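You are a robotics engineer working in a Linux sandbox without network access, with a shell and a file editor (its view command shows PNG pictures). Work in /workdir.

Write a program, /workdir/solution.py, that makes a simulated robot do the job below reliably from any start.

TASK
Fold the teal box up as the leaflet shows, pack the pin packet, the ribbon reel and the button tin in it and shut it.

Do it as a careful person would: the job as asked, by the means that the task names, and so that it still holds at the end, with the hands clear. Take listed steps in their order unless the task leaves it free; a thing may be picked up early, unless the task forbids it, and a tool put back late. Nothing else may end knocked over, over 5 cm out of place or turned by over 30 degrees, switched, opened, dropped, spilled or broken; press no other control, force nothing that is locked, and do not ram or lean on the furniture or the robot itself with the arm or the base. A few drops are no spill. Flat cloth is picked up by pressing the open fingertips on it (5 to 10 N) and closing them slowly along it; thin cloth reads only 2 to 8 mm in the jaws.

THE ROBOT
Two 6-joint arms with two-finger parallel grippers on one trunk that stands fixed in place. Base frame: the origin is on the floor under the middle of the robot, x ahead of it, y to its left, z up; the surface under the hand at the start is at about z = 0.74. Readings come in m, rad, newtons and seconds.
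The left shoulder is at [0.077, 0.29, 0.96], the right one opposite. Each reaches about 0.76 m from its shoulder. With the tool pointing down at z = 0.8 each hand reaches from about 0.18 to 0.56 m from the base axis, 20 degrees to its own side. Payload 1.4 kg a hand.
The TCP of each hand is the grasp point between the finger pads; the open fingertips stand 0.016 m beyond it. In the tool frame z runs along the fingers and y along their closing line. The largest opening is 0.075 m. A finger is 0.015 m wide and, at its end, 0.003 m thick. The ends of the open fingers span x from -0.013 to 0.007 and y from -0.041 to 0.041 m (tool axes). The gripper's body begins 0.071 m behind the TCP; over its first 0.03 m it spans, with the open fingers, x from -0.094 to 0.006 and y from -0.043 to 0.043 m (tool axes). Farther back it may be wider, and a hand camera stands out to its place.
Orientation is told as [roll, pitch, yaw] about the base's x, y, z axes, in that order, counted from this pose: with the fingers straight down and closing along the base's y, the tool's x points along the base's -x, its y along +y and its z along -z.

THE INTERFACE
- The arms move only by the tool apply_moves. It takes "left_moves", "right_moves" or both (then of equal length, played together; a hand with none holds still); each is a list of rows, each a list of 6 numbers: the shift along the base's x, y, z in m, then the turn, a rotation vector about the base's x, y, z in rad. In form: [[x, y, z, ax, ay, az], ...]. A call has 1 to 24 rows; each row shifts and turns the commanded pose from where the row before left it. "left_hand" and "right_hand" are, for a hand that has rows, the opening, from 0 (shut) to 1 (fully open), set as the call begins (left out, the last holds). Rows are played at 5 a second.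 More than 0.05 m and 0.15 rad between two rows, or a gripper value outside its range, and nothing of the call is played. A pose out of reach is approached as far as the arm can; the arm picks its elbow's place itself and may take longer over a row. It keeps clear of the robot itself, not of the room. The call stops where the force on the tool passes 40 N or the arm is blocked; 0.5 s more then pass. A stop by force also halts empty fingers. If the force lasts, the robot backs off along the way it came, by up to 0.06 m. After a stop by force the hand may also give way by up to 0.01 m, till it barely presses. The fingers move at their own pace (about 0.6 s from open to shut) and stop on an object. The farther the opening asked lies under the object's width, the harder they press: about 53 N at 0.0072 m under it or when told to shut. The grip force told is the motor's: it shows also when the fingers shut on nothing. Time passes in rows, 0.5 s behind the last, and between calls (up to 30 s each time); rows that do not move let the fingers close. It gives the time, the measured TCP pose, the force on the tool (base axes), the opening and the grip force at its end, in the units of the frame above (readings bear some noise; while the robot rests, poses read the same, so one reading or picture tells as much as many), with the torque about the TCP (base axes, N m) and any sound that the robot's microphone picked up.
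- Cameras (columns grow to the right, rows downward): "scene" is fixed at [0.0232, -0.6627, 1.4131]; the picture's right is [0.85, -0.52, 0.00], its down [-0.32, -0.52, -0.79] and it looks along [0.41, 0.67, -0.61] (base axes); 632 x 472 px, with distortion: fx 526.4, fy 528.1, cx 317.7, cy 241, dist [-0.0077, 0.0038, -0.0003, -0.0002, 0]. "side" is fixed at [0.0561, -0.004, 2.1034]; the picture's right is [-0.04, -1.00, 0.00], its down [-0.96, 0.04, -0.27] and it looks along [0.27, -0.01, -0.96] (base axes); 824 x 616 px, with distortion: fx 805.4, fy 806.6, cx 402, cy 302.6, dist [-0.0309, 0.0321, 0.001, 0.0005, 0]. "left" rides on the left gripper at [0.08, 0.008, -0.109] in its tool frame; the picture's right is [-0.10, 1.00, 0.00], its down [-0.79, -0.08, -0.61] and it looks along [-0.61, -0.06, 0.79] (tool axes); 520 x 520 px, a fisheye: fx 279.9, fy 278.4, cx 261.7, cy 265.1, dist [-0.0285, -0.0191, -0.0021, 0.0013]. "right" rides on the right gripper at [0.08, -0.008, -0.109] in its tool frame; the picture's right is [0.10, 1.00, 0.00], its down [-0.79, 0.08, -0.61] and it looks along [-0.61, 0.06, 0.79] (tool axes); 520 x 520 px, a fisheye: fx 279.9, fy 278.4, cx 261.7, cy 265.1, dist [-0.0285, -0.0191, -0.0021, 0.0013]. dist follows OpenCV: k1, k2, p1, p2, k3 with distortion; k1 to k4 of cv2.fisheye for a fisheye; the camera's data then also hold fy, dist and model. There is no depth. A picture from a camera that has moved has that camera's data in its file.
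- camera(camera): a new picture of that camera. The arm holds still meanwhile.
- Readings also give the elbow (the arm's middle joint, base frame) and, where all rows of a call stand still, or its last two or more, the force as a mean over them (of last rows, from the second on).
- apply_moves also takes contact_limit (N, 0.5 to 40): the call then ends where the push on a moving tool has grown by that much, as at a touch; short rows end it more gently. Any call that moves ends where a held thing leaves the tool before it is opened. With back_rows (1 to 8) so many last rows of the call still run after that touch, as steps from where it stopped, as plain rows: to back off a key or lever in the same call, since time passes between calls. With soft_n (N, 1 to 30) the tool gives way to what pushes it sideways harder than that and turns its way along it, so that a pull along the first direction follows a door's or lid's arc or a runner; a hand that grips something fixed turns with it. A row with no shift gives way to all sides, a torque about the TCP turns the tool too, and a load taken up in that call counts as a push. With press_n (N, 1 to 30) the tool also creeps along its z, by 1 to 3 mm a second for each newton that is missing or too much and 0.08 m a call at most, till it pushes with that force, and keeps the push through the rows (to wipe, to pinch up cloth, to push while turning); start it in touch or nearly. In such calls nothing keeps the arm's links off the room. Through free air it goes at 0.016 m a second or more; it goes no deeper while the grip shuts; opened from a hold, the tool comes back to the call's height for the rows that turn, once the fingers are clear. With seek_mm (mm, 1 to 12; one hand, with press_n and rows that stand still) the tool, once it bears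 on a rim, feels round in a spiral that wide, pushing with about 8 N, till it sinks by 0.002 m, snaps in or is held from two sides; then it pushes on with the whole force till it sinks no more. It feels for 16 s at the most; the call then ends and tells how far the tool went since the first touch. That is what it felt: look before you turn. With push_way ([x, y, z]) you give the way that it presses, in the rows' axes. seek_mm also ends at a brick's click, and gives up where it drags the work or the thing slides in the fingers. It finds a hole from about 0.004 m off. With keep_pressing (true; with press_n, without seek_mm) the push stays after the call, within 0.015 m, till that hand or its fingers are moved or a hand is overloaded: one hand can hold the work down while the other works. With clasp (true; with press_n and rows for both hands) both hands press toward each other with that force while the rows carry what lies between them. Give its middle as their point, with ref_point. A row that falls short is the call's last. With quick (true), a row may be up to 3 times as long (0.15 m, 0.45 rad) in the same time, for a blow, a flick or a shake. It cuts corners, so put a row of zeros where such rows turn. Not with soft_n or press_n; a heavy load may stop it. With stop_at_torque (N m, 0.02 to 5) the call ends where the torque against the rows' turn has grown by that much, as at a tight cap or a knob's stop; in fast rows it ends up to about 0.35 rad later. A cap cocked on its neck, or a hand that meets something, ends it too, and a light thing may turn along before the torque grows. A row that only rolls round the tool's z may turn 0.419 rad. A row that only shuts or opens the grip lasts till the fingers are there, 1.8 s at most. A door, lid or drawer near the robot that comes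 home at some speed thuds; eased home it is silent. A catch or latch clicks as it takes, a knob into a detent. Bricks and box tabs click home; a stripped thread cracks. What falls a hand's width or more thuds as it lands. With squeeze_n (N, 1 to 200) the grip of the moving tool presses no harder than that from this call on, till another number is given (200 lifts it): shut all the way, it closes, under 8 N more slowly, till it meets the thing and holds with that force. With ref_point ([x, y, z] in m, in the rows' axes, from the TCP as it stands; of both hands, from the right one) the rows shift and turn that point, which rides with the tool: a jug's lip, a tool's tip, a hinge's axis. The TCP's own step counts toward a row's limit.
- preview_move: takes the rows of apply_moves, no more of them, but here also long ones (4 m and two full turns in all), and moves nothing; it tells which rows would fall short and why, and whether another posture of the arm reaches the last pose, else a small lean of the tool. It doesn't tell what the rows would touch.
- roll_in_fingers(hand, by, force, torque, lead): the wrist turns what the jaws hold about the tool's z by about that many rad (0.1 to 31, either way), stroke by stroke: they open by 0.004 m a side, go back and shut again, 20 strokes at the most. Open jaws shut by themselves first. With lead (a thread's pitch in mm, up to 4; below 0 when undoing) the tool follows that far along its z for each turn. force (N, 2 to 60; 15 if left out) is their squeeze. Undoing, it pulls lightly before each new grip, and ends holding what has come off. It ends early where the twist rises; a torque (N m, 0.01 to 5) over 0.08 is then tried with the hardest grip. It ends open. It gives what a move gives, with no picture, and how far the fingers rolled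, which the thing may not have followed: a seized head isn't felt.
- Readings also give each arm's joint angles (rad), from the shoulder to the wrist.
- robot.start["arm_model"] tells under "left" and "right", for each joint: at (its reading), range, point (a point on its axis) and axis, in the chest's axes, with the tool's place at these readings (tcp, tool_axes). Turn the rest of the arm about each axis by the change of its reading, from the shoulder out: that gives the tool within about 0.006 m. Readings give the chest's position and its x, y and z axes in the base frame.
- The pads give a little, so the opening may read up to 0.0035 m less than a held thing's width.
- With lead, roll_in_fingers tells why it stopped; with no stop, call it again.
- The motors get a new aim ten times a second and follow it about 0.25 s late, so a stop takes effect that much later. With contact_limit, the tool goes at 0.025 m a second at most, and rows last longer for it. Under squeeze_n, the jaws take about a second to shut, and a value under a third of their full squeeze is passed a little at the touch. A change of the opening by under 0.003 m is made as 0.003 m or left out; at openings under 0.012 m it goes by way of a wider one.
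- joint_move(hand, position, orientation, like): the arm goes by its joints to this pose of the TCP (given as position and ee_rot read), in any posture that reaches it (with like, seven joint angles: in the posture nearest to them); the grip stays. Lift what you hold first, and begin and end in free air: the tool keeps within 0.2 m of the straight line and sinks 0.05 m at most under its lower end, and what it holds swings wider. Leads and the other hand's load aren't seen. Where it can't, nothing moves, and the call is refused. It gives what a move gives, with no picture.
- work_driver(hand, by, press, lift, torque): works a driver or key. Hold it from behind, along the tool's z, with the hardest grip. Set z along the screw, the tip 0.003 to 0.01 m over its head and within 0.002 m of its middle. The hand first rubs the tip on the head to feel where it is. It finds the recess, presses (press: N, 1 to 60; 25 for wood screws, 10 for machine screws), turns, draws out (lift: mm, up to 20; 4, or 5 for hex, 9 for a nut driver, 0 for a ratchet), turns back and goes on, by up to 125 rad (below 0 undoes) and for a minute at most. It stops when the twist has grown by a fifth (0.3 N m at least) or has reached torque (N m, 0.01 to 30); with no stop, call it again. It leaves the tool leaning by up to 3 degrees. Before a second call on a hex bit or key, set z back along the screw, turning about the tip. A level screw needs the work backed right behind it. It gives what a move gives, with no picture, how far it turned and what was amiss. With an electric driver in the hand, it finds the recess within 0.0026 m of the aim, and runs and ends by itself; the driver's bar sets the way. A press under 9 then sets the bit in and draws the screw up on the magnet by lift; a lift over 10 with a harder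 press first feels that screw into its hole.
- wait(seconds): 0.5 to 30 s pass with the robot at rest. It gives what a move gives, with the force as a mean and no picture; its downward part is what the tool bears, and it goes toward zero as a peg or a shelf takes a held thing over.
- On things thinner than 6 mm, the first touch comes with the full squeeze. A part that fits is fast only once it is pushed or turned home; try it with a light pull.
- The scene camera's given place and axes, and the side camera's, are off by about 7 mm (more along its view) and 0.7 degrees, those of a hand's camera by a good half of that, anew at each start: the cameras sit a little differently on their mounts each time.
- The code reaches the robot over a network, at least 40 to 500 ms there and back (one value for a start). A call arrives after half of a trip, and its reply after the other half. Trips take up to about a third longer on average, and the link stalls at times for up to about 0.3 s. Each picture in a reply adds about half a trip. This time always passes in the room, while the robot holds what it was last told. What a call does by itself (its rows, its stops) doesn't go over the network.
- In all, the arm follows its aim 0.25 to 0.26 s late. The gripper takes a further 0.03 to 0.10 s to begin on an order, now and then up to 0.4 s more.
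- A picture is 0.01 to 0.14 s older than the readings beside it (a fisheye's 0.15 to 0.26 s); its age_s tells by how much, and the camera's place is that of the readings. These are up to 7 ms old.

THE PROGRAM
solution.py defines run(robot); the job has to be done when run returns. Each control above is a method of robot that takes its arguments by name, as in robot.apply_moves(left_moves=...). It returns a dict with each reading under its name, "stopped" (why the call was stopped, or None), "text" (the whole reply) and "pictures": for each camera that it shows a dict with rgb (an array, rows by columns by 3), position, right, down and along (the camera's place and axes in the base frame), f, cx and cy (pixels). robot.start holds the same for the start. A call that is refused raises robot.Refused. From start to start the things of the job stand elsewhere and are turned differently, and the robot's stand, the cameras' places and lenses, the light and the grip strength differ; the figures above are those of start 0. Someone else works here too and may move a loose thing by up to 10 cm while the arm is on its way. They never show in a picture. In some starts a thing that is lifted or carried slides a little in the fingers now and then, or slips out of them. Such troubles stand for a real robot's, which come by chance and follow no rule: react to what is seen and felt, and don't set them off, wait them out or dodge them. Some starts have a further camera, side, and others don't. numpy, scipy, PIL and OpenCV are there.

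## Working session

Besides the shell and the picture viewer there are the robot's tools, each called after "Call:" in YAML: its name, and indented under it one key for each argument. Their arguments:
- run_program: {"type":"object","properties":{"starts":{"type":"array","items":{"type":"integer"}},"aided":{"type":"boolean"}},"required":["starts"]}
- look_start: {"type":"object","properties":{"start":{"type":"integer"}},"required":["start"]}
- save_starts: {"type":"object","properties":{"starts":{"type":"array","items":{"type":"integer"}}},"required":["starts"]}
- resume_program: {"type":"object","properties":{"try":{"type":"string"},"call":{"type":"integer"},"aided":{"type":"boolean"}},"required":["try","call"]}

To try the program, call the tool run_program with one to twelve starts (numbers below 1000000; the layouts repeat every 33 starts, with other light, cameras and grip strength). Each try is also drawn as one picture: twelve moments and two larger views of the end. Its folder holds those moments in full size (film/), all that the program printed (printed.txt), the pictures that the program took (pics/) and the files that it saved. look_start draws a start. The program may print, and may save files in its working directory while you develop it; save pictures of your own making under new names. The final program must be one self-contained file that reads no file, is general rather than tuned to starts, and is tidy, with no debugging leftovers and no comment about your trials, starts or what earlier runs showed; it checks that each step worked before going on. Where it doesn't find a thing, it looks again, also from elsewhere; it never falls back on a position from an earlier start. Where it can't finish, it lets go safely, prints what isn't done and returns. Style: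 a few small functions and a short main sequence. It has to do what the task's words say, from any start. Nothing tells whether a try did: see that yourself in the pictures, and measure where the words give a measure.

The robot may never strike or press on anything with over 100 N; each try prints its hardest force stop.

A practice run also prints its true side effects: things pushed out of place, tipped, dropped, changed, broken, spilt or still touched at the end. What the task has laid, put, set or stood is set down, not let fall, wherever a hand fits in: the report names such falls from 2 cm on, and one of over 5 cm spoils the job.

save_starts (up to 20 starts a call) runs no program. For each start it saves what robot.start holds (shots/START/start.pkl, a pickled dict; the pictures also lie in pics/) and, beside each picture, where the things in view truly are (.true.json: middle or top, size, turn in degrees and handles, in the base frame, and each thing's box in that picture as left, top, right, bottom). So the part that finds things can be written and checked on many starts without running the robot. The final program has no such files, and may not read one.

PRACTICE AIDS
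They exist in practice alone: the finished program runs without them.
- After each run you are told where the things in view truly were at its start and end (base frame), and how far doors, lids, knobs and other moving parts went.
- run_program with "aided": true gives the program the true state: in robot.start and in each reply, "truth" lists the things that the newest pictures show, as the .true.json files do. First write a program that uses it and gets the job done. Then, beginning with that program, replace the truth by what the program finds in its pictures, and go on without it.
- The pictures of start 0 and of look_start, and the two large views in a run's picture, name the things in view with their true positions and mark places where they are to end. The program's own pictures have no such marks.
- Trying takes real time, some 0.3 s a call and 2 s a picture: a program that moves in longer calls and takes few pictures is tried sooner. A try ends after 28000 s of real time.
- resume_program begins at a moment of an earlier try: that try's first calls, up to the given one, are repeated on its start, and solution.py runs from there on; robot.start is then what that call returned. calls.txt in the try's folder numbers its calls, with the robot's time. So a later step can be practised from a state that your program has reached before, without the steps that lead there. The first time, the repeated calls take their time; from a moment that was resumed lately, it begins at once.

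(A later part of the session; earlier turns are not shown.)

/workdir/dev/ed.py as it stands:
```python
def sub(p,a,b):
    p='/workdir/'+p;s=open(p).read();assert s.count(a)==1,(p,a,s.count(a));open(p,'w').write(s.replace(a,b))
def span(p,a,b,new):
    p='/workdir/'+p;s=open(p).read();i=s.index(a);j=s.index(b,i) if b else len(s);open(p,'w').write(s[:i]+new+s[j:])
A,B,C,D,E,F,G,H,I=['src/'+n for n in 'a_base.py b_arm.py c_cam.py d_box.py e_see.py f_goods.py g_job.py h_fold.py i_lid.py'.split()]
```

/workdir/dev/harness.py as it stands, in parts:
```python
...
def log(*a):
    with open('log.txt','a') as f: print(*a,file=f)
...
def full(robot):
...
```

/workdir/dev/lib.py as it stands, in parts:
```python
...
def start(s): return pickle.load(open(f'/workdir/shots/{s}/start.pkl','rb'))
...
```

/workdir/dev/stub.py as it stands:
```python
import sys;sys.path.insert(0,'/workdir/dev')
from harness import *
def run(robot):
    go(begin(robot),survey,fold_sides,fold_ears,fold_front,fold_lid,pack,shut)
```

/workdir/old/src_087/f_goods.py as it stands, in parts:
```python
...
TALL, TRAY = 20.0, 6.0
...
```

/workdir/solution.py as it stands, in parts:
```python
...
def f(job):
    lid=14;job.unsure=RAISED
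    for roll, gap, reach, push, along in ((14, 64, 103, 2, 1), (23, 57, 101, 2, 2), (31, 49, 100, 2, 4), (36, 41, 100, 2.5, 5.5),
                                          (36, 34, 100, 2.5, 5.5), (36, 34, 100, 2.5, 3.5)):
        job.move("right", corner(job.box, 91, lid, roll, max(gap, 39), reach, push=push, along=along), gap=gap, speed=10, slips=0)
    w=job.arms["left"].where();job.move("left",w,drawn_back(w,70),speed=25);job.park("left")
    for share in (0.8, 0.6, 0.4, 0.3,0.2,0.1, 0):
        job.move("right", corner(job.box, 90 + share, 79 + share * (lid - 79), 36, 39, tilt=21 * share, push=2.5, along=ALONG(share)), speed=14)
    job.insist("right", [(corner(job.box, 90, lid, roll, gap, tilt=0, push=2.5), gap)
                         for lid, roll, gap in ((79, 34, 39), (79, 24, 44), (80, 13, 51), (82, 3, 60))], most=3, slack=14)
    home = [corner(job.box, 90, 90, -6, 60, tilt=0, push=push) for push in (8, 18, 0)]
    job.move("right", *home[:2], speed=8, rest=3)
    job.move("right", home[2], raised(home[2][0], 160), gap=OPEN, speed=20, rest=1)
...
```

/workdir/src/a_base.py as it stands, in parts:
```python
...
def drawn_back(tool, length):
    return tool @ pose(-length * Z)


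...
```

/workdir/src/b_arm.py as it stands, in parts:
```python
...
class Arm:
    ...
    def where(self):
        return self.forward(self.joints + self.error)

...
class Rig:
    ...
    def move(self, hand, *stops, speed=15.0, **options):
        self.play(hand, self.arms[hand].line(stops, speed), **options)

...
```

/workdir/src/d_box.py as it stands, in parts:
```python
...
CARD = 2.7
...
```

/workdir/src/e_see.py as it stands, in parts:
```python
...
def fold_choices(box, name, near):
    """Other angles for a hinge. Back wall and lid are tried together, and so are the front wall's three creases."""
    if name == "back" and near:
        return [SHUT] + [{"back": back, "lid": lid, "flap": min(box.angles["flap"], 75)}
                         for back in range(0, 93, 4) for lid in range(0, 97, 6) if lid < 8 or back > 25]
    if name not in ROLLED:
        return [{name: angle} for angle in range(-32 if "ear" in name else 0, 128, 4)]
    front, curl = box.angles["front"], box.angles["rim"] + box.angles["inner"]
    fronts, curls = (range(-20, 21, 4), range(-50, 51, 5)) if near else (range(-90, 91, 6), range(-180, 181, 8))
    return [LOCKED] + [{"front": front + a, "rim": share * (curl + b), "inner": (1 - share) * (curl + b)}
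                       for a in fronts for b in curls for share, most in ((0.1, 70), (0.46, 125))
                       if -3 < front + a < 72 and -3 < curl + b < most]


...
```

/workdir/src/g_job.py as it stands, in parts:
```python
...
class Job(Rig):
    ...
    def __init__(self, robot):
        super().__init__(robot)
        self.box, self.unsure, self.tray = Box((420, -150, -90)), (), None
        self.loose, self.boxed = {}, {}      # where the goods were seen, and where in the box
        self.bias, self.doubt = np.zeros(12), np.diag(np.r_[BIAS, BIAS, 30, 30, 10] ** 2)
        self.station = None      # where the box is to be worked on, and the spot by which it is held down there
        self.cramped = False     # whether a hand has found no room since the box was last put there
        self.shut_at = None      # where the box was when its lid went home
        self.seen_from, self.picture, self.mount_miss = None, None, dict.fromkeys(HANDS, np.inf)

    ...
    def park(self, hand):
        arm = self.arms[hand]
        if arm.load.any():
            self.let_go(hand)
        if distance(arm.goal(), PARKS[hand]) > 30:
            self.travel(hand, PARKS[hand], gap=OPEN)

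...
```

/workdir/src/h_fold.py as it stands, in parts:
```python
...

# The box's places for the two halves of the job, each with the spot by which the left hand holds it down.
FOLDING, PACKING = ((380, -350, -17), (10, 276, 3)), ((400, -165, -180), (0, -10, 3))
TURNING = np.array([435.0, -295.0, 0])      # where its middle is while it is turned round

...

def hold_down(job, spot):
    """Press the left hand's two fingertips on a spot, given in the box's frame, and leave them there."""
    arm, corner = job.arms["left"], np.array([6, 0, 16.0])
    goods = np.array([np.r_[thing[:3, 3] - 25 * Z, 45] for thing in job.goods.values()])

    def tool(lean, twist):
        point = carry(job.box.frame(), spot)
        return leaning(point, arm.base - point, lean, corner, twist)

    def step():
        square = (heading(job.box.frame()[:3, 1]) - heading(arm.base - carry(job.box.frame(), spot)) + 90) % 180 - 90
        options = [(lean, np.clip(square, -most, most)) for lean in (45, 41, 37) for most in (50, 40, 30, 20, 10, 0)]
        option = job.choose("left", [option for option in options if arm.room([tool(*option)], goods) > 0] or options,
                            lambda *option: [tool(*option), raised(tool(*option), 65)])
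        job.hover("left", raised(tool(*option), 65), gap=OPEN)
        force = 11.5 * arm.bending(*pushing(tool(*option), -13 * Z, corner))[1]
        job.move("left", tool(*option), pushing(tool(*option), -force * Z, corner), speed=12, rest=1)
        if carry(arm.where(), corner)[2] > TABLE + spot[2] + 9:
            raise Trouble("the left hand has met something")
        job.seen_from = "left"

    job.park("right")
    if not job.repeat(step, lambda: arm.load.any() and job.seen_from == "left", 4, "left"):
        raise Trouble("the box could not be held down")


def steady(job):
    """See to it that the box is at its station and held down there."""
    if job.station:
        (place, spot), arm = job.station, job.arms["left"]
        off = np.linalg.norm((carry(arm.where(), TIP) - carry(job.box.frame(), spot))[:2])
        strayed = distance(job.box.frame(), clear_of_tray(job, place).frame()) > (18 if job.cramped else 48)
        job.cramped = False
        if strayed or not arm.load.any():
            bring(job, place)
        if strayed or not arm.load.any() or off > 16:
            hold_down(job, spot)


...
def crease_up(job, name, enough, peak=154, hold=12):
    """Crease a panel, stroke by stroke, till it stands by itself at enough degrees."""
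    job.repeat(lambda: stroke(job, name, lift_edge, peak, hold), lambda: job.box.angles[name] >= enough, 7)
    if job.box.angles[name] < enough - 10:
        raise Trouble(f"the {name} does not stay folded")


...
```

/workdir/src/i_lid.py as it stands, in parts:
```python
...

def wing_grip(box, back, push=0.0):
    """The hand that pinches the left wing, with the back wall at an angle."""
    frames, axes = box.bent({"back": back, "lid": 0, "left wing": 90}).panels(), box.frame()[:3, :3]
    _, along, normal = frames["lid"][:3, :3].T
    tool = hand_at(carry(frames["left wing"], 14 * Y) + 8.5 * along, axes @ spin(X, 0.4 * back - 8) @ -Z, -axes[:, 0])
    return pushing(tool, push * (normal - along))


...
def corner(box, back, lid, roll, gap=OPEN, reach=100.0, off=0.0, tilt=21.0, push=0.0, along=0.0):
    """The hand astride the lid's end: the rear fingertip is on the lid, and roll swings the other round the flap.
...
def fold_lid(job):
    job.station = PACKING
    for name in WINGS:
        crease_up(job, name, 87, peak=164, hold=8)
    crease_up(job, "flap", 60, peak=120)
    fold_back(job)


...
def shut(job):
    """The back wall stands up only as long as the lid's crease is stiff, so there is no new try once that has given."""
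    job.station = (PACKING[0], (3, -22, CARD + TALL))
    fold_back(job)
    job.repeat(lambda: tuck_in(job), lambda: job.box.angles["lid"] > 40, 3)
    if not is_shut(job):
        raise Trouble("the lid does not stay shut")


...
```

```bash
cd /workdir/dev; cat > /tmp/e8.py <<'E'
from ed import *
sub(H,'''# The box's places for the two halves of the job, each with the spot by which the left hand holds it down.
FOLDING, PACKING = ((380, -350, -17), (10, 276, 3)), ((400, -165, -180), (0, -10, 3))
''','''# Stations: the box's place, the spot by which the left hand holds it down there, and how far that hand leans.
FOLDING, PACKING = ((380, -350, -17), (10, 276, 3), 45), ((400, -165, -180), (0, -10, 3), 45)
CLOSING = (PACKING[0], (3, -25, CARD + TALL), 51)
''')
sub(H,'def hold_down(job, spot):','def hold_down(job, spot, slant):')
sub(H,'for lean in (45, 41, 37) for most','for lean in (slant, slant - 4, slant - 8)\n                   for most')
sub(H,'(place, spot), arm = job.station','(place, spot, lean), arm = job.station')
sub(H,'hold_down(job, spot)\n','hold_down(job, spot, lean)\n')
sub(G,'''# where the box is to be worked on, and the spot by which it is held down there''','''# where the box is to be worked on, and how it is held down there''')
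sub(I,'job.station = (PACKING[0], (3, -22, CARD + TALL))','job.station = CLOSING')
sub(I,'''    job.park("left")
    job.move("right", *[corner(job.box, 90 + share''','''    holding = job.arms["left"].where()
    job.move("left", holding, drawn_back(holding, 70), speed=25)
    job.park("left")
    job.move("right", *[corner(job.box, 90 + share''')
sub(I,'crease_up(job, "flap", 60, peak=120)','crease_up(job, "flap", 68, peak=FLAP_PEAK, hold=8)')
sub(I,'def wing_grip','FLAP_PEAK = 135\n\n\ndef wing_grip')
E
PYTHONPATH=. python3 /tmp/e8.py; cd ..; cp dev/stub.py /tmp/stub_keep.py; V=1 python3 dev/dry2.py 0 15 9 2>&1 | cut -c1-600; grep -a LOW /tmp/log.txt | tail -5; cat > dev/stub3.py <<'E'
import sys;sys.path.insert(0,'/workdir/dev')
from harness import *
def run(robot):
    import os
    m=re.search(r'start(\d+)',os.getcwd())
    k=int(m[1]) if m else int(1e4*sum(robot.start['left_position'][:2]))
    lib.FLAP_PEAK=(131,137,143,149)[k%4];log('PEAK',lib.FLAP_PEAK,os.getcwd());print('PEAK',lib.FLAP_PEAK)
    full(robot)
E
cp dev/stub3.py solution.py; rm -rf old/src_090; cp -r src old/src_090
```

```text
0 t960 F89 Rim80 In98 B88 Lid92 Fl87 LS90 LF90 LB90 LW96 RS90 RF90 RB90 RW96
    sides:0.25/154/17 _ears:0.19/41/87 front:0.26/214/44 d_lid:0.26/59/17 l14>28/-90 r21>21/-90 r14>14/90 pack:0.12/142/17 shut:0.15/68/22
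15 t956 F89 Rim80 In98 B88 Lid92 Fl87 LS90 LF90 LB90 LW96 RS90 RF90 RB90 RW96
    sides:0.12/130/17 _ears:0.22/39/70 front:0.15/188/44 d_lid:0.18/60/17 r0>0/90 r0>0/-90 pack:0.01/195/17 shut:0.15/68/22
9 t951 F89 Rim80 In98 B88 Lid92 Fl87 LS90 LF90 LB90 LW96 RS90 RF90 RB90 RW96
    sides:0.19/126/17 _ears:0.22/36/70 front:0.19/184/44 d_lid:0.26/59/17 l28>28/-90 r7>7/90 r0>0/-90 pack:0.12/142/17 shut:0.15/68/22
```

```bash
cd /workdir; sed -i 's/"flap": min(box.angles\["flap"\], 75)/"flap": min(box.angles["flap"], 84)/' src/e_see.py; grep -c '"flap"\], 84' src/e_see.py; rm -rf old/src_090; cp -r src old/src_090
```

```text
1
```

Call:
run_program:
  starts: [168,188,169,185,189,182,150,154,171,191]
  aided: true

```text
start 168: the program ran to its end; ended at 1576 s after 751 calls; force stops 0; side effects: none; picture: runs/090_start168/film.png
truly, at the start (base frame, m): teal box middle [0.321, -0.055, 0.741], turned -145.0 degrees; pin packet middle [0.479, 0.231, 0.756], turned -91.0 degrees; teal box inside top [0.321, -0.057, 0.743], turned -145.0 degrees; ribbon reel middle [0.404, 0.232, 0.756], turned 86.0 degrees; button tin middle [0.329, 0.246, 0.756], turned -102.0 degrees; teal box front wall middle [0.265, 0.026, 0.741], turned to -0.0 degrees (shut 90.0, open 0.0); goods tray middle [0.405, 0.237, 0.745], turned -94.0 degrees; teal box wall top middle [0.25, 0.046, 0.741], turned to -0.0 degrees (shut 90.0, open 0.0); teal box right front ear middle [0.179, -0.031, 0.741], turned to -0.0 degrees (shut 90.0, open 0.0); teal box inner wall middle [0.236, 0.066, 0.741], turned to 0.0 degrees (shut 90.0, open 0.0); teal box right side middle [0.236, -0.114, 0.741], turned to 0.0 degrees (shut 90.0, open 0.0); teal box left front ear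 middle [0.348, 0.086, 0.741], turned to -0.0 degrees (shut 90.0, open 0.0); teal box left side middle [0.405, 0.003, 0.741], turned to 0.0 degrees (shut 90.0, open 0.0); teal box back wall middle [0.376, -0.136, 0.741], turned to -0.0 degrees (shut 90.0, open 0.0); teal box right back ear middle [0.291, -0.194, 0.741], turned to 0.0 degrees (shut 90.0, open 0.0); teal box left back ear middle [0.461, -0.077, 0.741], turned to 0.0 degrees (shut 90.0, open 0.0)
truly, at the end (base frame, m): teal box middle [0.392, -0.179, 0.741], turned 178.0 degrees; pin packet middle [0.353, -0.188, 0.753], turned 88.0 degrees; teal box inside top [0.392, -0.181, 0.743], turned 178.0 degrees; ribbon reel middle [0.422, -0.218, 0.753], turned -76.0 degrees; button tin middle [0.422, -0.151, 0.753], turned 99.0 degrees; teal box right back ear middle [0.332, -0.251, 0.763], turned to 89.3 degrees (shut 90.0, open 0.0); teal box back wall middle [0.389, -0.257, 0.763], turned to 87.2 degrees (shut 90.0, open 0.0); goods tray middle [0.404, 0.237, 0.745], turned -94.0 degrees; teal box right lid wing middle [0.316, -0.182, 0.765], turned to 94.0 degrees (shut 90.0, open 0.0); teal box right side middle [0.31, -0.177, 0.763], turned to 89.6 degrees (shut 90.0, open 0.0); yellow t-shirt middle [0.541, 0.457, 0.772], its own corners (two of the hem, then the upper outer ends) [[0.537, 0.536, 0.741], [0.545, 0.464, 0.741], [0.443, 0.408, 0.741], [0.618, 0.512, 0.741]], the middle of its top edge [0.518, 0.373, 0.745], 20% lying open; teal box left back ear middle [0.446, -0.255, 0.763], turned to 89.3 degrees (shut 90.0, open 0.0); teal box lid middle [0.391, -0.186, 0.781], turned to 95.1 degrees (shut 90.0, open 0.0); teal box left lid wing middle [0.469, -0.187, 0.765], turned to 89.3 degrees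 (shut 90.0, open 0.0); teal box right front ear middle [0.34, -0.104, 0.763], turned to 89.5 degrees (shut 90.0, open 0.0); teal box left side middle [0.473, -0.182, 0.763], turned to 89.7 degrees (shut 90.0, open 0.0)
truly, parts that move: teal box front wall turns from 90 (shut) to 0 (open) degrees: -0 at the start, -0.1 to 90.8 on the way, 89.3 at the end; teal box wall top turns from 90 (shut) to 0 (open) degrees: -0 at the start, -0.1 to 88.1 on the way, 85.4 at the end; teal box right front ear turns from 90 (shut) to 0 (open) degrees: -0 at the start, -12.9 to 148.5 on the way, 89.5 at the end; teal box inner wall turns from 90 (shut) to 0 (open) degrees: 0 at the start, -0.1 to 111.6 on the way, 93.6 at the end; teal box right side turns from 90 (shut) to 0 (open) degrees: 0 at the start, 0 to 142.3 on the way, 89.6 at the end; teal box left front ear turns from 90 (shut) to 0 (open) degrees: -0 at the start, -31.6 to 155.3 on the way, 89.5 at the end; teal box left side turns from 90 (shut) to 0 (open) degrees: 0 at the start, 0 to 147.6 on the way, 89.7 at the end; teal box back wall turns from 90 (shut) to 0 (open) degrees: -0 at the start, -2 to 90.6 on the way, 87.2 at the end
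PEAK 131
t1576 F90 Rim80 In98 B88 Lid96 Fl84 LS90 LF91 LB92 LW91 RS90 RF88 RB86 RW96

start 188: the program ran to its end; ended at 1722 s after 688 calls; force stops 0; side effects: none; picture: runs/090_start188/film.png
truly, at the start (base frame, m): teal box middle [0.401, -0.087, 0.741], turned -178.0 degrees; pin packet middle [0.408, 0.245, 0.756], turned -76.0 degrees; teal box inside top [0.401, -0.089, 0.743], turned -178.0 degrees; ribbon reel middle [0.336, 0.226, 0.756], turned 101.0 degrees; button tin middle [0.259, 0.219, 0.756], turned -87.0 degrees; goods tray middle [0.335, 0.23, 0.745], turned -79.0 degrees; teal box right side middle [0.298, -0.09, 0.741], turned to 0.0 degrees (shut 90.0, open 0.0); teal box right front ear middle [0.295, 0.01, 0.741], turned to -0.0 degrees (shut 90.0, open 0.0); teal box right back ear middle [0.301, -0.187, 0.741], turned to 0.0 degrees (shut 90.0, open 0.0); teal box front wall middle [0.398, 0.011, 0.741], turned to -0.0 degrees (shut 90.0, open 0.0); teal box wall top middle [0.397, 0.036, 0.741], turned to -0.0 degrees (shut 90.0, open 0.0); teal box inner wall middle [0.396, 0.061, 0.741], turned to 0.0 degrees (shut 90.0, open 0.0); teal box back wall middle [0.404, -0.185, 0.741], turned to -0.0 degrees (shut 90.0, open 0.0); yellow t-shirt middle [0.541, 0.507, 0.772], its own corners (two of the hem, then the upper outer ends) [[0.537, 0.586, 0.741], [0.545, 0.514, 0.741], [0.443, 0.458, 0.741], [0.618, 0.562, 0.741]], the middle of its top edge [0.518, 0.423, 0.745], 20% lying open; teal box right lid wing middle [0.313, -0.284, 0.741], turned to 0.0 degrees (shut 90.0, open 0.0); teal box left side middle [0.504, -0.084, 0.741], turned to 0.0 degrees (shut 90.0, open 0.0)
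truly, at the end (base frame, m): teal box middle [0.395, -0.17, 0.741], turned -179.0 degrees; pin packet middle [0.361, -0.18, 0.753], turned -90.0 degrees; teal box inside top [0.395, -0.172, 0.743], turned -179.0 degrees; ribbon reel middle [0.426, -0.203, 0.753], turned -52.0 degrees; button tin middle [0.26, 0.22, 0.756], turned -87.0 degrees; teal box lid flap middle [0.397, -0.358, 0.896], turned to 74.7 degrees (shut 90.0, open 0.0); teal box right lid wing middle [0.321, -0.313, 0.84], turned to 94.9 degrees (shut 90.0, open 0.0); teal box lid middle [0.397, -0.323, 0.827], turned to 5.7 degrees (shut 90.0, open 0.0); teal box right back ear middle [0.338, -0.245, 0.763], turned to 88.7 degrees (shut 90.0, open 0.0); teal box left lid wing middle [0.474, -0.311, 0.84], turned to 89.7 degrees (shut 90.0, open 0.0); teal box back wall middle [0.396, -0.262, 0.757], turned to 45.0 degrees (shut 90.0, open 0.0); goods tray middle [0.335, 0.231, 0.745], turned -79.0 degrees; teal box right side middle [0.313, -0.171, 0.763], turned to 88.6 degrees (shut 90.0, open 0.0); teal box left back ear middle [0.454, -0.243, 0.764], turned to 90.5 degrees (shut 90.0, open 0.0); yellow t-shirt middle [0.541, 0.507, 0.772], its own corners (two of the hem, then the upper outer ends) [[0.537, 0.586, 0.741], [0.545, 0.514, 0.741], [0.443, 0.458, 0.741], [0.618, 0.562, 0.741]], the middle of its top edge [0.518, 0.423, 0.745], 20% lying open; teal box left side middle [0.477, -0.169, 0.763], turned to 88.5 degrees (shut 90.0, open 0.0)
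truly, parts that move: teal box right side turns from 90 (shut) to 0 (open) degrees: 0 at the start, 0 to 141.7 on the way, 88.6 at the end; teal box right front ear turns from 90 (shut) to 0 (open) degrees: -0 at the start, -11.5 to 152 on the way, 89.5 at the end; teal box right back ear turns from 90 (shut) to 0 (open) degrees: 0 at the start, -11.8 to 150.5 on the way, 88.7 at the end; teal box front wall turns from 90 (shut) to 0 (open) degrees: -0 at the start, -0.1 to 90.7 on the way, 89.4 at the end; teal box wall top turns from 90 (shut) to 0 (open) degrees: -0 at the start, -0 to 91.1 on the way, 80.8 at the end; teal box inner wall turns from 90 (shut) to 0 (open) degrees: 0 at the start, 0 to 109.1 on the way, 98.1 at the end; teal box back wall turns from 90 (shut) to 0 (open) degrees: -0 at the start, -0.8 to 90.6 on the way, 45 at the end; teal box right lid wing turns from 90 (shut) to 0 (open) degrees: 0 at the start, 0 to 159.3 on the way, 94.9 at the end
PEAK 131
FAILED pack
t1722 F90 Rim80 In98 B47 Lid2 Fl73 LS89 LF94 LB92 LW90 RS90 RF91 RB90 RW96

start 169: the program ran to its end; ended at 1380 s after 614 calls; force stops 0; side effects: none; picture: runs/090_start169/film.png
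truly, at the start (base frame, m): teal box middle [0.327, -0.017, 0.741], turned 176.0 degrees; pin packet middle [0.526, 0.308, 0.756], turned -7.0 degrees; teal box inside top [0.327, -0.019, 0.743], turned 176.0 degrees; ribbon reel middle [0.519, 0.233, 0.756], turned 170.0 degrees; button tin middle [0.497, 0.16, 0.756], turned -18.0 degrees; teal box inner wall middle [0.337, 0.13, 0.741], turned to 0.0 degrees (shut 90.0, open 0.0); teal box right side middle [0.224, -0.01, 0.741], turned to 0.0 degrees (shut 90.0, open 0.0); teal box wall top middle [0.335, 0.106, 0.741], turned to -0.0 degrees (shut 90.0, open 0.0); teal box right back ear middle [0.217, -0.107, 0.741], turned to 0.0 degrees (shut 90.0, open 0.0); teal box back wall middle [0.32, -0.115, 0.741], turned to -0.0 degrees (shut 90.0, open 0.0); teal box front wall middle [0.334, 0.081, 0.741], turned to -0.0 degrees (shut 90.0, open 0.0); teal box right front ear middle [0.231, 0.09, 0.741], turned to -0.0 degrees (shut 90.0, open 0.0); teal box right lid wing middle [0.22, -0.204, 0.741], turned to 0.0 degrees (shut 90.0, open 0.0); goods tray middle [0.514, 0.234, 0.745], turned -10.0 degrees; teal box lid middle [0.313, -0.208, 0.741], turned to 0.0 degrees (shut 90.0, open 0.0); teal box left side middle [0.43, -0.024, 0.741], turned to 0.0 degrees (shut 90.0, open 0.0)
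truly, at the end (base frame, m): teal box middle [0.396, -0.176, 0.741], turned 177.0 degrees; pin packet middle [0.36, -0.183, 0.753], turned -92.0 degrees; teal box inside top [0.396, -0.178, 0.743], turned 177.0 degrees; ribbon reel middle [0.427, -0.212, 0.753], turned 6.0 degrees; button tin middle [0.426, -0.148, 0.753], turned -173.0 degrees; teal box right back ear middle [0.336, -0.247, 0.763], turned to 89.3 degrees (shut 90.0, open 0.0); teal box back wall middle [0.393, -0.254, 0.763], turned to 87.3 degrees (shut 90.0, open 0.0); teal box right lid wing middle [0.32, -0.178, 0.765], turned to 93.0 degrees (shut 90.0, open 0.0); teal box right side middle [0.315, -0.173, 0.763], turned to 89.7 degrees (shut 90.0, open 0.0); teal box left back ear middle [0.45, -0.252, 0.763], turned to 89.3 degrees (shut 90.0, open 0.0); teal box lid middle [0.396, -0.184, 0.781], turned to 95.4 degrees (shut 90.0, open 0.0); yellow t-shirt middle [0.541, 0.507, 0.772], its own corners (two of the hem, then the upper outer ends) [[0.537, 0.586, 0.741], [0.545, 0.514, 0.741], [0.443, 0.458, 0.741], [0.618, 0.562, 0.741]], the middle of its top edge [0.518, 0.423, 0.745], 20% lying open; teal box left lid wing middle [0.473, -0.185, 0.765], turned to 89.5 degrees (shut 90.0, open 0.0); teal box left side middle [0.478, -0.18, 0.763], turned to 89.7 degrees (shut 90.0, open 0.0); teal box wall top middle [0.399, -0.103, 0.785], turned to 80.4 degrees (shut 90.0, open 0.0); goods tray middle [0.514, 0.234, 0.745], turned -10.0 degrees
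truly, parts that move: teal box inner wall turns from 90 (shut) to 0 (open) degrees: 0 at the start, 0 to 110.6 on the way, 98.5 at the end; teal box right side turns from 90 (shut) to 0 (open) degrees: 0 at the start, 0 to 139 on the way, 89.7 at the end; teal box wall top turns from 90 (shut) to 0 (open) degrees: -0 at the start, -0 to 88.9 on the way, 80.4 at the end; teal box right back ear turns from 90 (shut) to 0 (open) degrees: 0 at the start, -9.7 to 149.7 on the way, 89.3 at the end; teal box back wall turns from 90 (shut) to 0 (open) degrees: -0 at the start, -0.9 to 90.6 on the way, 87.3 at the end; teal box front wall turns from 90 (shut) to 0 (open) degrees: -0 at the start, -0.1 to 90.7 on the way, 89.4 at the end; teal box right front ear turns from 90 (shut) to 0 (open) degrees: -0 at the start, -9.7 to 152.6 on the way, 89.5 at the end; teal box right lid wing turns from 90 (shut) to 0 (open) degrees: 0 at the start, 0 to 156.5 on the way, 93 at the end
PEAK 137
t1380 F90 Rim80 In98 B87 Lid92 Fl84 LS90 LF93 LB93 LW91 RS90 RF91 RB89 RW95

start 185: the program ran to its end; ended at 1348 s after 567 calls; force stops 0; side effects: none; picture: runs/090_start185/film.png
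truly, at the start (base frame, m): teal box middle [0.443, -0.15, 0.741], turned 177.0 degrees; pin packet middle [0.363, 0.129, 0.756], turned 111.0 degrees; teal box inside top [0.443, -0.152, 0.743], turned 177.0 degrees; ribbon reel middle [0.433, 0.157, 0.756], turned -72.0 degrees; button tin middle [0.508, 0.172, 0.756], turned 100.0 degrees; goods tray middle [0.435, 0.153, 0.745], turned 108.0 degrees; teal box right front ear middle [0.345, -0.045, 0.741], turned to -0.0 degrees (shut 90.0, open 0.0); teal box right side middle [0.34, -0.145, 0.741], turned to 0.0 degrees (shut 90.0, open 0.0); teal box inner wall middle [0.451, -0.003, 0.741], turned to 0.0 degrees (shut 90.0, open 0.0); teal box right back ear middle [0.335, -0.242, 0.741], turned to 0.0 degrees (shut 90.0, open 0.0); teal box wall top middle [0.449, -0.028, 0.741], turned to -0.0 degrees (shut 90.0, open 0.0); teal box front wall middle [0.448, -0.052, 0.741], turned to -0.0 degrees (shut 90.0, open 0.0); teal box back wall middle [0.437, -0.249, 0.741], turned to -0.0 degrees (shut 90.0, open 0.0); teal box right lid wing middle [0.339, -0.339, 0.741], turned to 0.0 degrees (shut 90.0, open 0.0); teal box left front ear middle [0.551, -0.056, 0.741], turned to -0.0 degrees (shut 90.0, open 0.0); teal box left side middle [0.546, -0.156, 0.741], turned to 0.0 degrees (shut 90.0, open 0.0)
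truly, at the end (base frame, m): teal box middle [0.4, -0.179, 0.741], turned 177.0 degrees; pin packet middle [0.362, -0.181, 0.753], turned 90.0 degrees; teal box inside top [0.4, -0.181, 0.743], turned 177.0 degrees; ribbon reel middle [0.424, -0.218, 0.753], turned 164.0 degrees; button tin middle [0.434, -0.153, 0.753], turned -55.0 degrees; teal box right back ear middle [0.339, -0.25, 0.763], turned to 89.3 degrees (shut 90.0, open 0.0); teal box back wall middle [0.396, -0.257, 0.763], turned to 87.3 degrees (shut 90.0, open 0.0); teal box right lid wing middle [0.324, -0.18, 0.765], turned to 94.3 degrees (shut 90.0, open 0.0); teal box right side middle [0.318, -0.175, 0.763], turned to 89.7 degrees (shut 90.0, open 0.0); teal box left back ear middle [0.454, -0.255, 0.763], turned to 89.3 degrees (shut 90.0, open 0.0); teal box lid middle [0.4, -0.186, 0.781], turned to 95.4 degrees (shut 90.0, open 0.0); goods tray middle [0.435, 0.153, 0.745], turned 108.0 degrees; teal box left lid wing middle [0.477, -0.188, 0.765], turned to 89.8 degrees (shut 90.0, open 0.0); teal box right front ear middle [0.349, -0.103, 0.763], turned to 89.5 degrees (shut 90.0, open 0.0); teal box left side middle [0.481, -0.183, 0.763], turned to 89.7 degrees (shut 90.0, open 0.0); teal box wall top middle [0.403, -0.106, 0.785], turned to 81.8 degrees (shut 90.0, open 0.0)
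truly, parts that move: teal box right front ear turns from 90 (shut) to 0 (open) degrees: -0 at the start, -11.1 to 147.7 on the way, 89.5 at the end; teal box right side turns from 90 (shut) to 0 (open) degrees: 0 at the start, 0 to 139.6 on the way, 89.7 at the end; teal box inner wall turns from 90 (shut) to 0 (open) degrees: 0 at the start, 0 to 108.7 on the way, 97.1 at the end; teal box right back ear turns from 90 (shut) to 0 (open) degrees: 0 at the start, -11 to 145 on the way, 89.3 at the end; teal box wall top turns from 90 (shut) to 0 (open) degrees: -0 at the start, -0 to 92.3 on the way, 81.8 at the end; teal box front wall turns from 90 (shut) to 0 (open) degrees: -0 at the start, -0.1 to 90.7 on the way, 89.4 at the end; teal box back wall turns from 90 (shut) to 0 (open) degrees: -0 at the start, -1.8 to 90.6 on the way, 87.3 at the end; teal box right lid wing turns from 90 (shut) to 0 (open) degrees: 0 at the start, 0 to 158.5 on the way, 94.3 at the end
PEAK 137
t1348 F89 Rim80 In98 B89 Lid106 Fl87 LS90 LF93 LB93 LW92 RS88 RF88 RB85 RW95

start 189: the program ran to its end; ended at 1261 s after 623 calls; force stops 0; side effects: none; picture: runs/090_start189/film.png
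truly, at the start (base frame, m): teal box middle [0.421, -0.031, 0.741], turned -115.0 degrees; pin packet middle [0.479, 0.328, 0.756], turned 10.0 degrees; teal box inside top [0.423, -0.032, 0.743], turned -115.0 degrees; ribbon reel middle [0.494, 0.254, 0.756], turned -173.0 degrees; button tin middle [0.495, 0.178, 0.756], turned -1.0 degrees; teal box inner wall middle [0.287, 0.03, 0.741], turned to 0.0 degrees (shut 90.0, open 0.0); teal box wall top middle [0.309, 0.02, 0.741], turned to -0.0 degrees (shut 90.0, open 0.0); teal box right front ear middle [0.287, -0.083, 0.741], turned to -0.0 degrees (shut 90.0, open 0.0); teal box front wall middle [0.332, 0.01, 0.741], turned to -0.0 degrees (shut 90.0, open 0.0); teal box right side middle [0.378, -0.125, 0.741], turned to 0.0 degrees (shut 90.0, open 0.0); teal box left front ear middle [0.373, 0.104, 0.741], turned to -0.0 degrees (shut 90.0, open 0.0); goods tray middle [0.489, 0.254, 0.745], turned 7.0 degrees; teal box left side middle [0.464, 0.062, 0.741], turned to 0.0 degrees (shut 90.0, open 0.0); teal box right back ear middle [0.467, -0.166, 0.741], turned to 0.0 degrees (shut 90.0, open 0.0); teal box back wall middle [0.51, -0.072, 0.741], turned to -0.0 degrees (shut 90.0, open 0.0); teal box left back ear middle [0.553, 0.021, 0.741], turned to 0.0 degrees (shut 90.0, open 0.0)
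truly, at the end (base frame, m): teal box middle [0.404, -0.171, 0.741], turned 179.0 degrees; pin packet middle [0.364, -0.186, 0.753], turned -91.0 degrees; teal box inside top [0.404, -0.173, 0.743], turned 179.0 degrees; ribbon reel middle [0.437, -0.211, 0.753], turned 21.0 degrees; button tin middle [0.432, -0.148, 0.753], turned -156.0 degrees; teal box right lid wing middle [0.327, -0.238, 0.843], turned to 95.7 degrees (shut 90.0, open 0.0); teal box lid middle [0.402, -0.256, 0.844], turned to 54.1 degrees (shut 90.0, open 0.0); teal box lid flap middle [0.403, -0.22, 0.91], turned to 84.9 degrees (shut 90.0, open 0.0); teal box right back ear middle [0.345, -0.244, 0.763], turned to 87.6 degrees (shut 90.0, open 0.0); teal box back wall middle [0.402, -0.261, 0.758], turned to 51.2 degrees (shut 90.0, open 0.0); teal box left lid wing middle [0.48, -0.24, 0.843], turned to 90.2 degrees (shut 90.0, open 0.0); teal box right side middle [0.322, -0.17, 0.763], turned to 89.6 degrees (shut 90.0, open 0.0); teal box left back ear middle [0.46, -0.245, 0.763], turned to 89.2 degrees (shut 90.0, open 0.0); yellow t-shirt middle [0.541, 0.507, 0.772], its own corners (two of the hem, then the upper outer ends) [[0.537, 0.586, 0.741], [0.545, 0.514, 0.741], [0.443, 0.458, 0.741], [0.618, 0.562, 0.741]], the middle of its top edge [0.518, 0.423, 0.745], 20% lying open; goods tray middle [0.489, 0.254, 0.745], turned 7.0 degrees; teal box right front ear middle [0.35, -0.097, 0.763], turned to 89.5 degrees (shut 90.0, open 0.0)
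truly, parts that move: teal box inner wall turns from 90 (shut) to 0 (open) degrees: 0 at the start, -0.1 to 110.3 on the way, 92 at the end; teal box wall top turns from 90 (shut) to 0 (open) degrees: -0 at the start, -0 to 88.5 on the way, 87 at the end; teal box right front ear turns from 90 (shut) to 0 (open) degrees: -0 at the start, -8 to 147.8 on the way, 89.5 at the end; teal box front wall turns from 90 (shut) to 0 (open) degrees: -0 at the start, -0.1 to 91.3 on the way, 89.3 at the end; teal box right side turns from 90 (shut) to 0 (open) degrees: 0 at the start, 0 to 140 on the way, 89.6 at the end; teal box left front ear turns from 90 (shut) to 0 (open) degrees: -0 at the start, -6.2 to 155.8 on the way, 89.5 at the end; teal box left side turns from 90 (shut) to 0 (open) degrees: 0 at the start, 0 to 137.4 on the way, 89.6 at the end; teal box right back ear turns from 90 (shut) to 0 (open) degrees: 0 at the start, -8.2 to 149.3 on the way, 87.6 at the end
PEAK 137
FAILED shut
t1261 F90 Rim81 In98 B53 Lid53 Fl94 LS90 LF92 LB93 LW92 RS89 RF87 RB89 RW96

start 182: the program ran to its end; ended at 1471 s after 616 calls; force stops 0; side effects: none; picture: runs/090_start182/film.png
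truly, at the start (base frame, m): teal box middle [0.517, -0.195, 0.741], turned 163.0 degrees; pin packet middle [0.442, 0.184, 0.756], turned 54.0 degrees; teal box inside top [0.517, -0.196, 0.743], turned 163.0 degrees; ribbon reel middle [0.503, 0.141, 0.756], turned -129.0 degrees; button tin middle [0.557, 0.086, 0.756], turned 43.0 degrees; goods tray middle [0.5, 0.137, 0.745], turned 51.0 degrees; teal box right side middle [0.419, -0.164, 0.741], turned to 0.0 degrees (shut 90.0, open 0.0); teal box right back ear middle [0.39, -0.257, 0.741], turned to 0.0 degrees (shut 90.0, open 0.0); teal box right front ear middle [0.448, -0.068, 0.741], turned to -0.0 degrees (shut 90.0, open 0.0); teal box right lid wing middle [0.371, -0.352, 0.741], turned to 0.0 degrees (shut 90.0, open 0.0); teal box back wall middle [0.488, -0.289, 0.741], turned to -0.0 degrees (shut 90.0, open 0.0); teal box front wall middle [0.546, -0.101, 0.741], turned to -0.0 degrees (shut 90.0, open 0.0); teal box wall top middle [0.554, -0.077, 0.741], turned to -0.0 degrees (shut 90.0, open 0.0); teal box inner wall middle [0.561, -0.054, 0.741], turned to 0.0 degrees (shut 90.0, open 0.0); teal box lid middle [0.461, -0.377, 0.741], turned to 0.0 degrees (shut 90.0, open 0.0); teal box left side middle [0.616, -0.225, 0.741], turned to 0.0 degrees (shut 90.0, open 0.0)
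truly, at the end (base frame, m): teal box middle [0.387, -0.176, 0.741], turned 175.0 degrees; pin packet middle [0.347, -0.181, 0.753], turned -96.0 degrees; teal box inside top [0.387, -0.177, 0.743], turned 175.0 degrees; ribbon reel middle [0.411, -0.219, 0.753], turned 78.0 degrees; button tin middle [0.418, -0.154, 0.753], turned -78.0 degrees; teal box right lid wing middle [0.306, -0.236, 0.842], turned to 95.7 degrees (shut 90.0, open 0.0); teal box lid middle [0.379, -0.259, 0.844], turned to 54.7 degrees (shut 90.0, open 0.0); teal box lid flap middle [0.383, -0.222, 0.909], turned to 85.1 degrees (shut 90.0, open 0.0); teal box right back ear middle [0.323, -0.244, 0.763], turned to 87.3 degrees (shut 90.0, open 0.0); teal box back wall middle [0.379, -0.265, 0.758], turned to 51.4 degrees (shut 90.0, open 0.0); teal box left lid wing middle [0.457, -0.249, 0.842], turned to 90.8 degrees (shut 90.0, open 0.0); teal box left back ear middle [0.437, -0.254, 0.763], turned to 89.1 degrees (shut 90.0, open 0.0); teal box right side middle [0.306, -0.168, 0.763], turned to 89.7 degrees (shut 90.0, open 0.0); teal box left side middle [0.468, -0.183, 0.763], turned to 89.7 degrees (shut 90.0, open 0.0); teal box right front ear middle [0.339, -0.097, 0.763], turned to 89.5 degrees (shut 90.0, open 0.0); teal box wall top middle [0.394, -0.102, 0.785], turned to 82.7 degrees (shut 90.0, open 0.0)
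truly, parts that move: teal box right side turns from 90 (shut) to 0 (open) degrees: 0 at the start, 0 to 146.4 on the way, 89.7 at the end; teal box right back ear turns from 90 (shut) to 0 (open) degrees: 0 at the start, -27.9 to 148 on the way, 87.3 at the end; teal box right front ear turns from 90 (shut) to 0 (open) degrees: -0 at the start, -27.9 to 148.5 on the way, 89.5 at the end; teal box right lid wing turns from 90 (shut) to 0 (open) degrees: 0 at the start, 0 to 160.8 on the way, 95.7 at the end; teal box back wall turns from 90 (shut) to 0 (open) degrees: -0 at the start, -1.2 to 90.6 on the way, 51.4 at the end; teal box front wall turns from 90 (shut) to 0 (open) degrees: -0 at the start, -0.1 to 90.6 on the way, 89.4 at the end; teal box wall top turns from 90 (shut) to 0 (open) degrees: -0 at the start, -0 to 96.5 on the way, 82.7 at the end; teal box inner wall turns from 90 (shut) to 0 (open) degrees: 0 at the start, 0 to 108.7 on the way, 96.2 at the end
PEAK 143
FAILED shut
t1471 F88 Rim80 In98 B53 Lid53 Fl90 LS88 LF93 LB91 LW93 RS88 RF89 RB89 RW96

start 150: the program ran to its end; ended at 1332 s after 642 calls; force stops 1, the hardest at 40 N; side effects: none; picture: runs/090_start150/film.png
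truly, at the start (base frame, m): teal box middle [0.439, -0.1, 0.741], turned -83.0 degrees; pin packet middle [0.424, 0.12, 0.756], turned 171.0 degrees; teal box inside top [0.441, -0.1, 0.743], turned -83.0 degrees; ribbon reel middle [0.434, 0.194, 0.756], turned -12.0 degrees; button tin middle [0.458, 0.267, 0.756], turned 160.0 degrees; teal box front wall middle [0.342, -0.113, 0.741], turned to -0.0 degrees (shut 90.0, open 0.0); teal box wall top middle [0.317, -0.116, 0.741], turned to -0.0 degrees (shut 90.0, open 0.0); teal box inner wall middle [0.293, -0.119, 0.741], turned to 0.0 degrees (shut 90.0, open 0.0); teal box left front ear middle [0.326, -0.011, 0.741], turned to -0.0 degrees (shut 90.0, open 0.0); teal box right front ear middle [0.353, -0.215, 0.741], turned to -0.0 degrees (shut 90.0, open 0.0); teal box left side middle [0.426, 0.002, 0.741], turned to 0.0 degrees (shut 90.0, open 0.0); teal box right side middle [0.453, -0.203, 0.741], turned to 0.0 degrees (shut 90.0, open 0.0); teal box back wall middle [0.537, -0.088, 0.741], turned to -0.0 degrees (shut 90.0, open 0.0); teal box left back ear middle [0.523, 0.014, 0.741], turned to 0.0 degrees (shut 90.0, open 0.0); teal box right back ear middle [0.549, -0.19, 0.741], turned to 0.0 degrees (shut 90.0, open 0.0); goods tray middle [0.439, 0.193, 0.745], turned 168.0 degrees
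truly, at the end (base frame, m): teal box middle [0.412, -0.163, 0.741], turned 180.0 degrees; pin packet middle [0.376, -0.171, 0.753], turned 90.0 degrees; teal box inside top [0.412, -0.165, 0.743], turned 180.0 degrees; ribbon reel middle [0.442, -0.198, 0.753], turned -166.0 degrees; button tin middle [0.44, -0.139, 0.753], turned -4.0 degrees; teal box right lid wing middle [0.337, -0.232, 0.843], turned to 97.3 degrees (shut 90.0, open 0.0); teal box lid middle [0.411, -0.249, 0.844], turned to 53.4 degrees (shut 90.0, open 0.0); teal box lid flap middle [0.412, -0.214, 0.91], turned to 85.3 degrees (shut 90.0, open 0.0); teal box right back ear middle [0.354, -0.237, 0.763], turned to 88.2 degrees (shut 90.0, open 0.0); teal box back wall middle [0.411, -0.253, 0.758], turned to 51.1 degrees (shut 90.0, open 0.0); teal box left lid wing middle [0.489, -0.233, 0.843], turned to 89.8 degrees (shut 90.0, open 0.0); teal box right side middle [0.33, -0.163, 0.763], turned to 89.6 degrees (shut 90.0, open 0.0); teal box left back ear middle [0.469, -0.237, 0.763], turned to 89.3 degrees (shut 90.0, open 0.0); goods tray middle [0.439, 0.193, 0.745], turned 168.0 degrees; yellow t-shirt middle [0.591, 0.457, 0.772], its own corners (two of the hem, then the upper outer ends) [[0.587, 0.536, 0.741], [0.595, 0.464, 0.741], [0.493, 0.408, 0.741], [0.668, 0.512, 0.741]], the middle of its top edge [0.568, 0.373, 0.745], 20% lying open; teal box left side middle [0.494, -0.164, 0.763], turned to 89.6 degrees (shut 90.0, open 0.0)
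truly, parts that move: teal box front wall turns from 90 (shut) to 0 (open) degrees: -0 at the start, -0 to 90.7 on the way, 89.4 at the end; teal box wall top turns from 90 (shut) to 0 (open) degrees: -0 at the start, -0 to 90.6 on the way, 80.5 at the end; teal box inner wall turns from 90 (shut) to 0 (open) degrees: 0 at the start, 0 to 109 on the way, 98.5 at the end; teal box left front ear turns from 90 (shut) to 0 (open) degrees: -0 at the start, -27.9 to 155.2 on the way, 89.5 at the end; teal box right front ear turns from 90 (shut) to 0 (open) degrees: -0 at the start, -1.4 to 150.5 on the way, 89.5 at the end; teal box left side turns from 90 (shut) to 0 (open) degrees: 0 at the start, 0 to 146.6 on the way, 89.6 at the end; teal box right side turns from 90 (shut) to 0 (open) degrees: 0 at the start, 0 to 134.9 on the way, 89.6 at the end; teal box back wall turns from 90 (shut) to 0 (open) degrees: -0 at the start, -0.8 to 90.6 on the way, 51.1 at the end
PEAK 143
FAILED shut
t1332 F90 Rim80 In98 B51 Lid54 Fl90 LS88 LF94 LB92 LW92 RS90 RF91 RB90 RW98

start 154: the program ran to its end; ended at 1225 s after 554 calls; force stops 0; side effects: none; picture: runs/090_start154/film.png
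truly, at the start (base frame, m): teal box middle [0.415, -0.107, 0.741], turned -101.0 degrees; pin packet middle [0.551, 0.129, 0.756], turned 146.0 degrees; teal box inside top [0.416, -0.107, 0.743], turned -101.0 degrees; ribbon reel middle [0.592, 0.192, 0.756], turned -37.0 degrees; button tin middle [0.645, 0.247, 0.756], turned 135.0 degrees; teal box inner wall middle [0.27, -0.079, 0.741], turned to 0.0 degrees (shut 90.0, open 0.0); teal box wall top middle [0.294, -0.083, 0.741], turned to -0.0 degrees (shut 90.0, open 0.0); teal box front wall middle [0.318, -0.088, 0.741], turned to -0.0 degrees (shut 90.0, open 0.0); teal box left front ear middle [0.336, 0.014, 0.741], turned to -0.0 degrees (shut 90.0, open 0.0); teal box right front ear middle [0.297, -0.189, 0.741], turned to -0.0 degrees (shut 90.0, open 0.0); teal box left side middle [0.434, -0.005, 0.741], turned to 0.0 degrees (shut 90.0, open 0.0); teal box right side middle [0.395, -0.208, 0.741], turned to 0.0 degrees (shut 90.0, open 0.0); goods tray middle [0.596, 0.189, 0.745], turned 143.0 degrees; teal box back wall middle [0.511, -0.125, 0.741], turned to -0.0 degrees (shut 90.0, open 0.0); teal box left back ear middle [0.53, -0.024, 0.741], turned to 0.0 degrees (shut 90.0, open 0.0); teal box right back ear middle [0.491, -0.226, 0.741], turned to 0.0 degrees (shut 90.0, open 0.0)
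truly, at the end (base frame, m): teal box middle [0.4, -0.178, 0.741], turned 178.0 degrees; pin packet middle [0.366, -0.183, 0.753], turned 88.0 degrees; teal box inside top [0.399, -0.179, 0.743], turned 178.0 degrees; ribbon reel middle [0.43, -0.221, 0.753], turned -167.0 degrees; button tin middle [0.43, -0.16, 0.753], turned 24.0 degrees; teal box right back ear middle [0.34, -0.25, 0.763], turned to 89.3 degrees (shut 90.0, open 0.0); teal box back wall middle [0.397, -0.255, 0.763], turned to 87.1 degrees (shut 90.0, open 0.0); teal box right lid wing middle [0.324, -0.18, 0.768], turned to 96.2 degrees (shut 90.0, open 0.0); teal box right side middle [0.318, -0.175, 0.763], turned to 89.6 degrees (shut 90.0, open 0.0); teal box lid middle [0.399, -0.185, 0.784], turned to 93.2 degrees (shut 90.0, open 0.0); teal box left back ear middle [0.455, -0.253, 0.763], turned to 89.3 degrees (shut 90.0, open 0.0); teal box left lid wing middle [0.477, -0.184, 0.768], turned to 89.5 degrees (shut 90.0, open 0.0); yellow t-shirt middle [0.591, 0.457, 0.772], its own corners (two of the hem, then the upper outer ends) [[0.587, 0.536, 0.741], [0.595, 0.464, 0.741], [0.493, 0.408, 0.741], [0.668, 0.512, 0.741]], the middle of its top edge [0.568, 0.373, 0.745], 20% lying open; teal box left side middle [0.481, -0.18, 0.763], turned to 89.6 degrees (shut 90.0, open 0.0); teal box wall top middle [0.402, -0.104, 0.785], turned to 82.1 degrees (shut 90.0, open 0.0); teal box lid flap middle [0.401, -0.112, 0.767], turned to 86.3 degrees (shut 90.0, open 0.0)
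truly, parts that move: teal box inner wall turns from 90 (shut) to 0 (open) degrees: 0 at the start, 0 to 109 on the way, 96.9 at the end; teal box wall top turns from 90 (shut) to 0 (open) degrees: -0 at the start, -0 to 89.5 on the way, 82.1 at the end; teal box front wall turns from 90 (shut) to 0 (open) degrees: -0 at the start, -0.1 to 90.6 on the way, 89.4 at the end; teal box left front ear turns from 90 (shut) to 0 (open) degrees: -0 at the start, -40 to 155.7 on the way, 89.5 at the end; teal box right front ear turns from 90 (shut) to 0 (open) degrees: -0 at the start, -11.3 to 150.6 on the way, 89.5 at the end; teal box left side turns from 90 (shut) to 0 (open) degrees: 0 at the start, 0 to 149.5 on the way, 89.6 at the end; teal box right side turns from 90 (shut) to 0 (open) degrees: 0 at the start, 0 to 141.6 on the way, 89.6 at the end; teal box back wall turns from 90 (shut) to 0 (open) degrees: -0 at the start, -0.9 to 90.6 on the way, 87.1 at the end
PEAK 143
t1225 F89 Rim80 In99 B90 Lid89 Fl84 LS90 LF93 LB92 LW91 RS89 RF90 RB88 RW97

start 171: the program ran to its end; ended at 1442 s after 659 calls; force stops 0; side effects: none; picture: runs/090_start171/film.png
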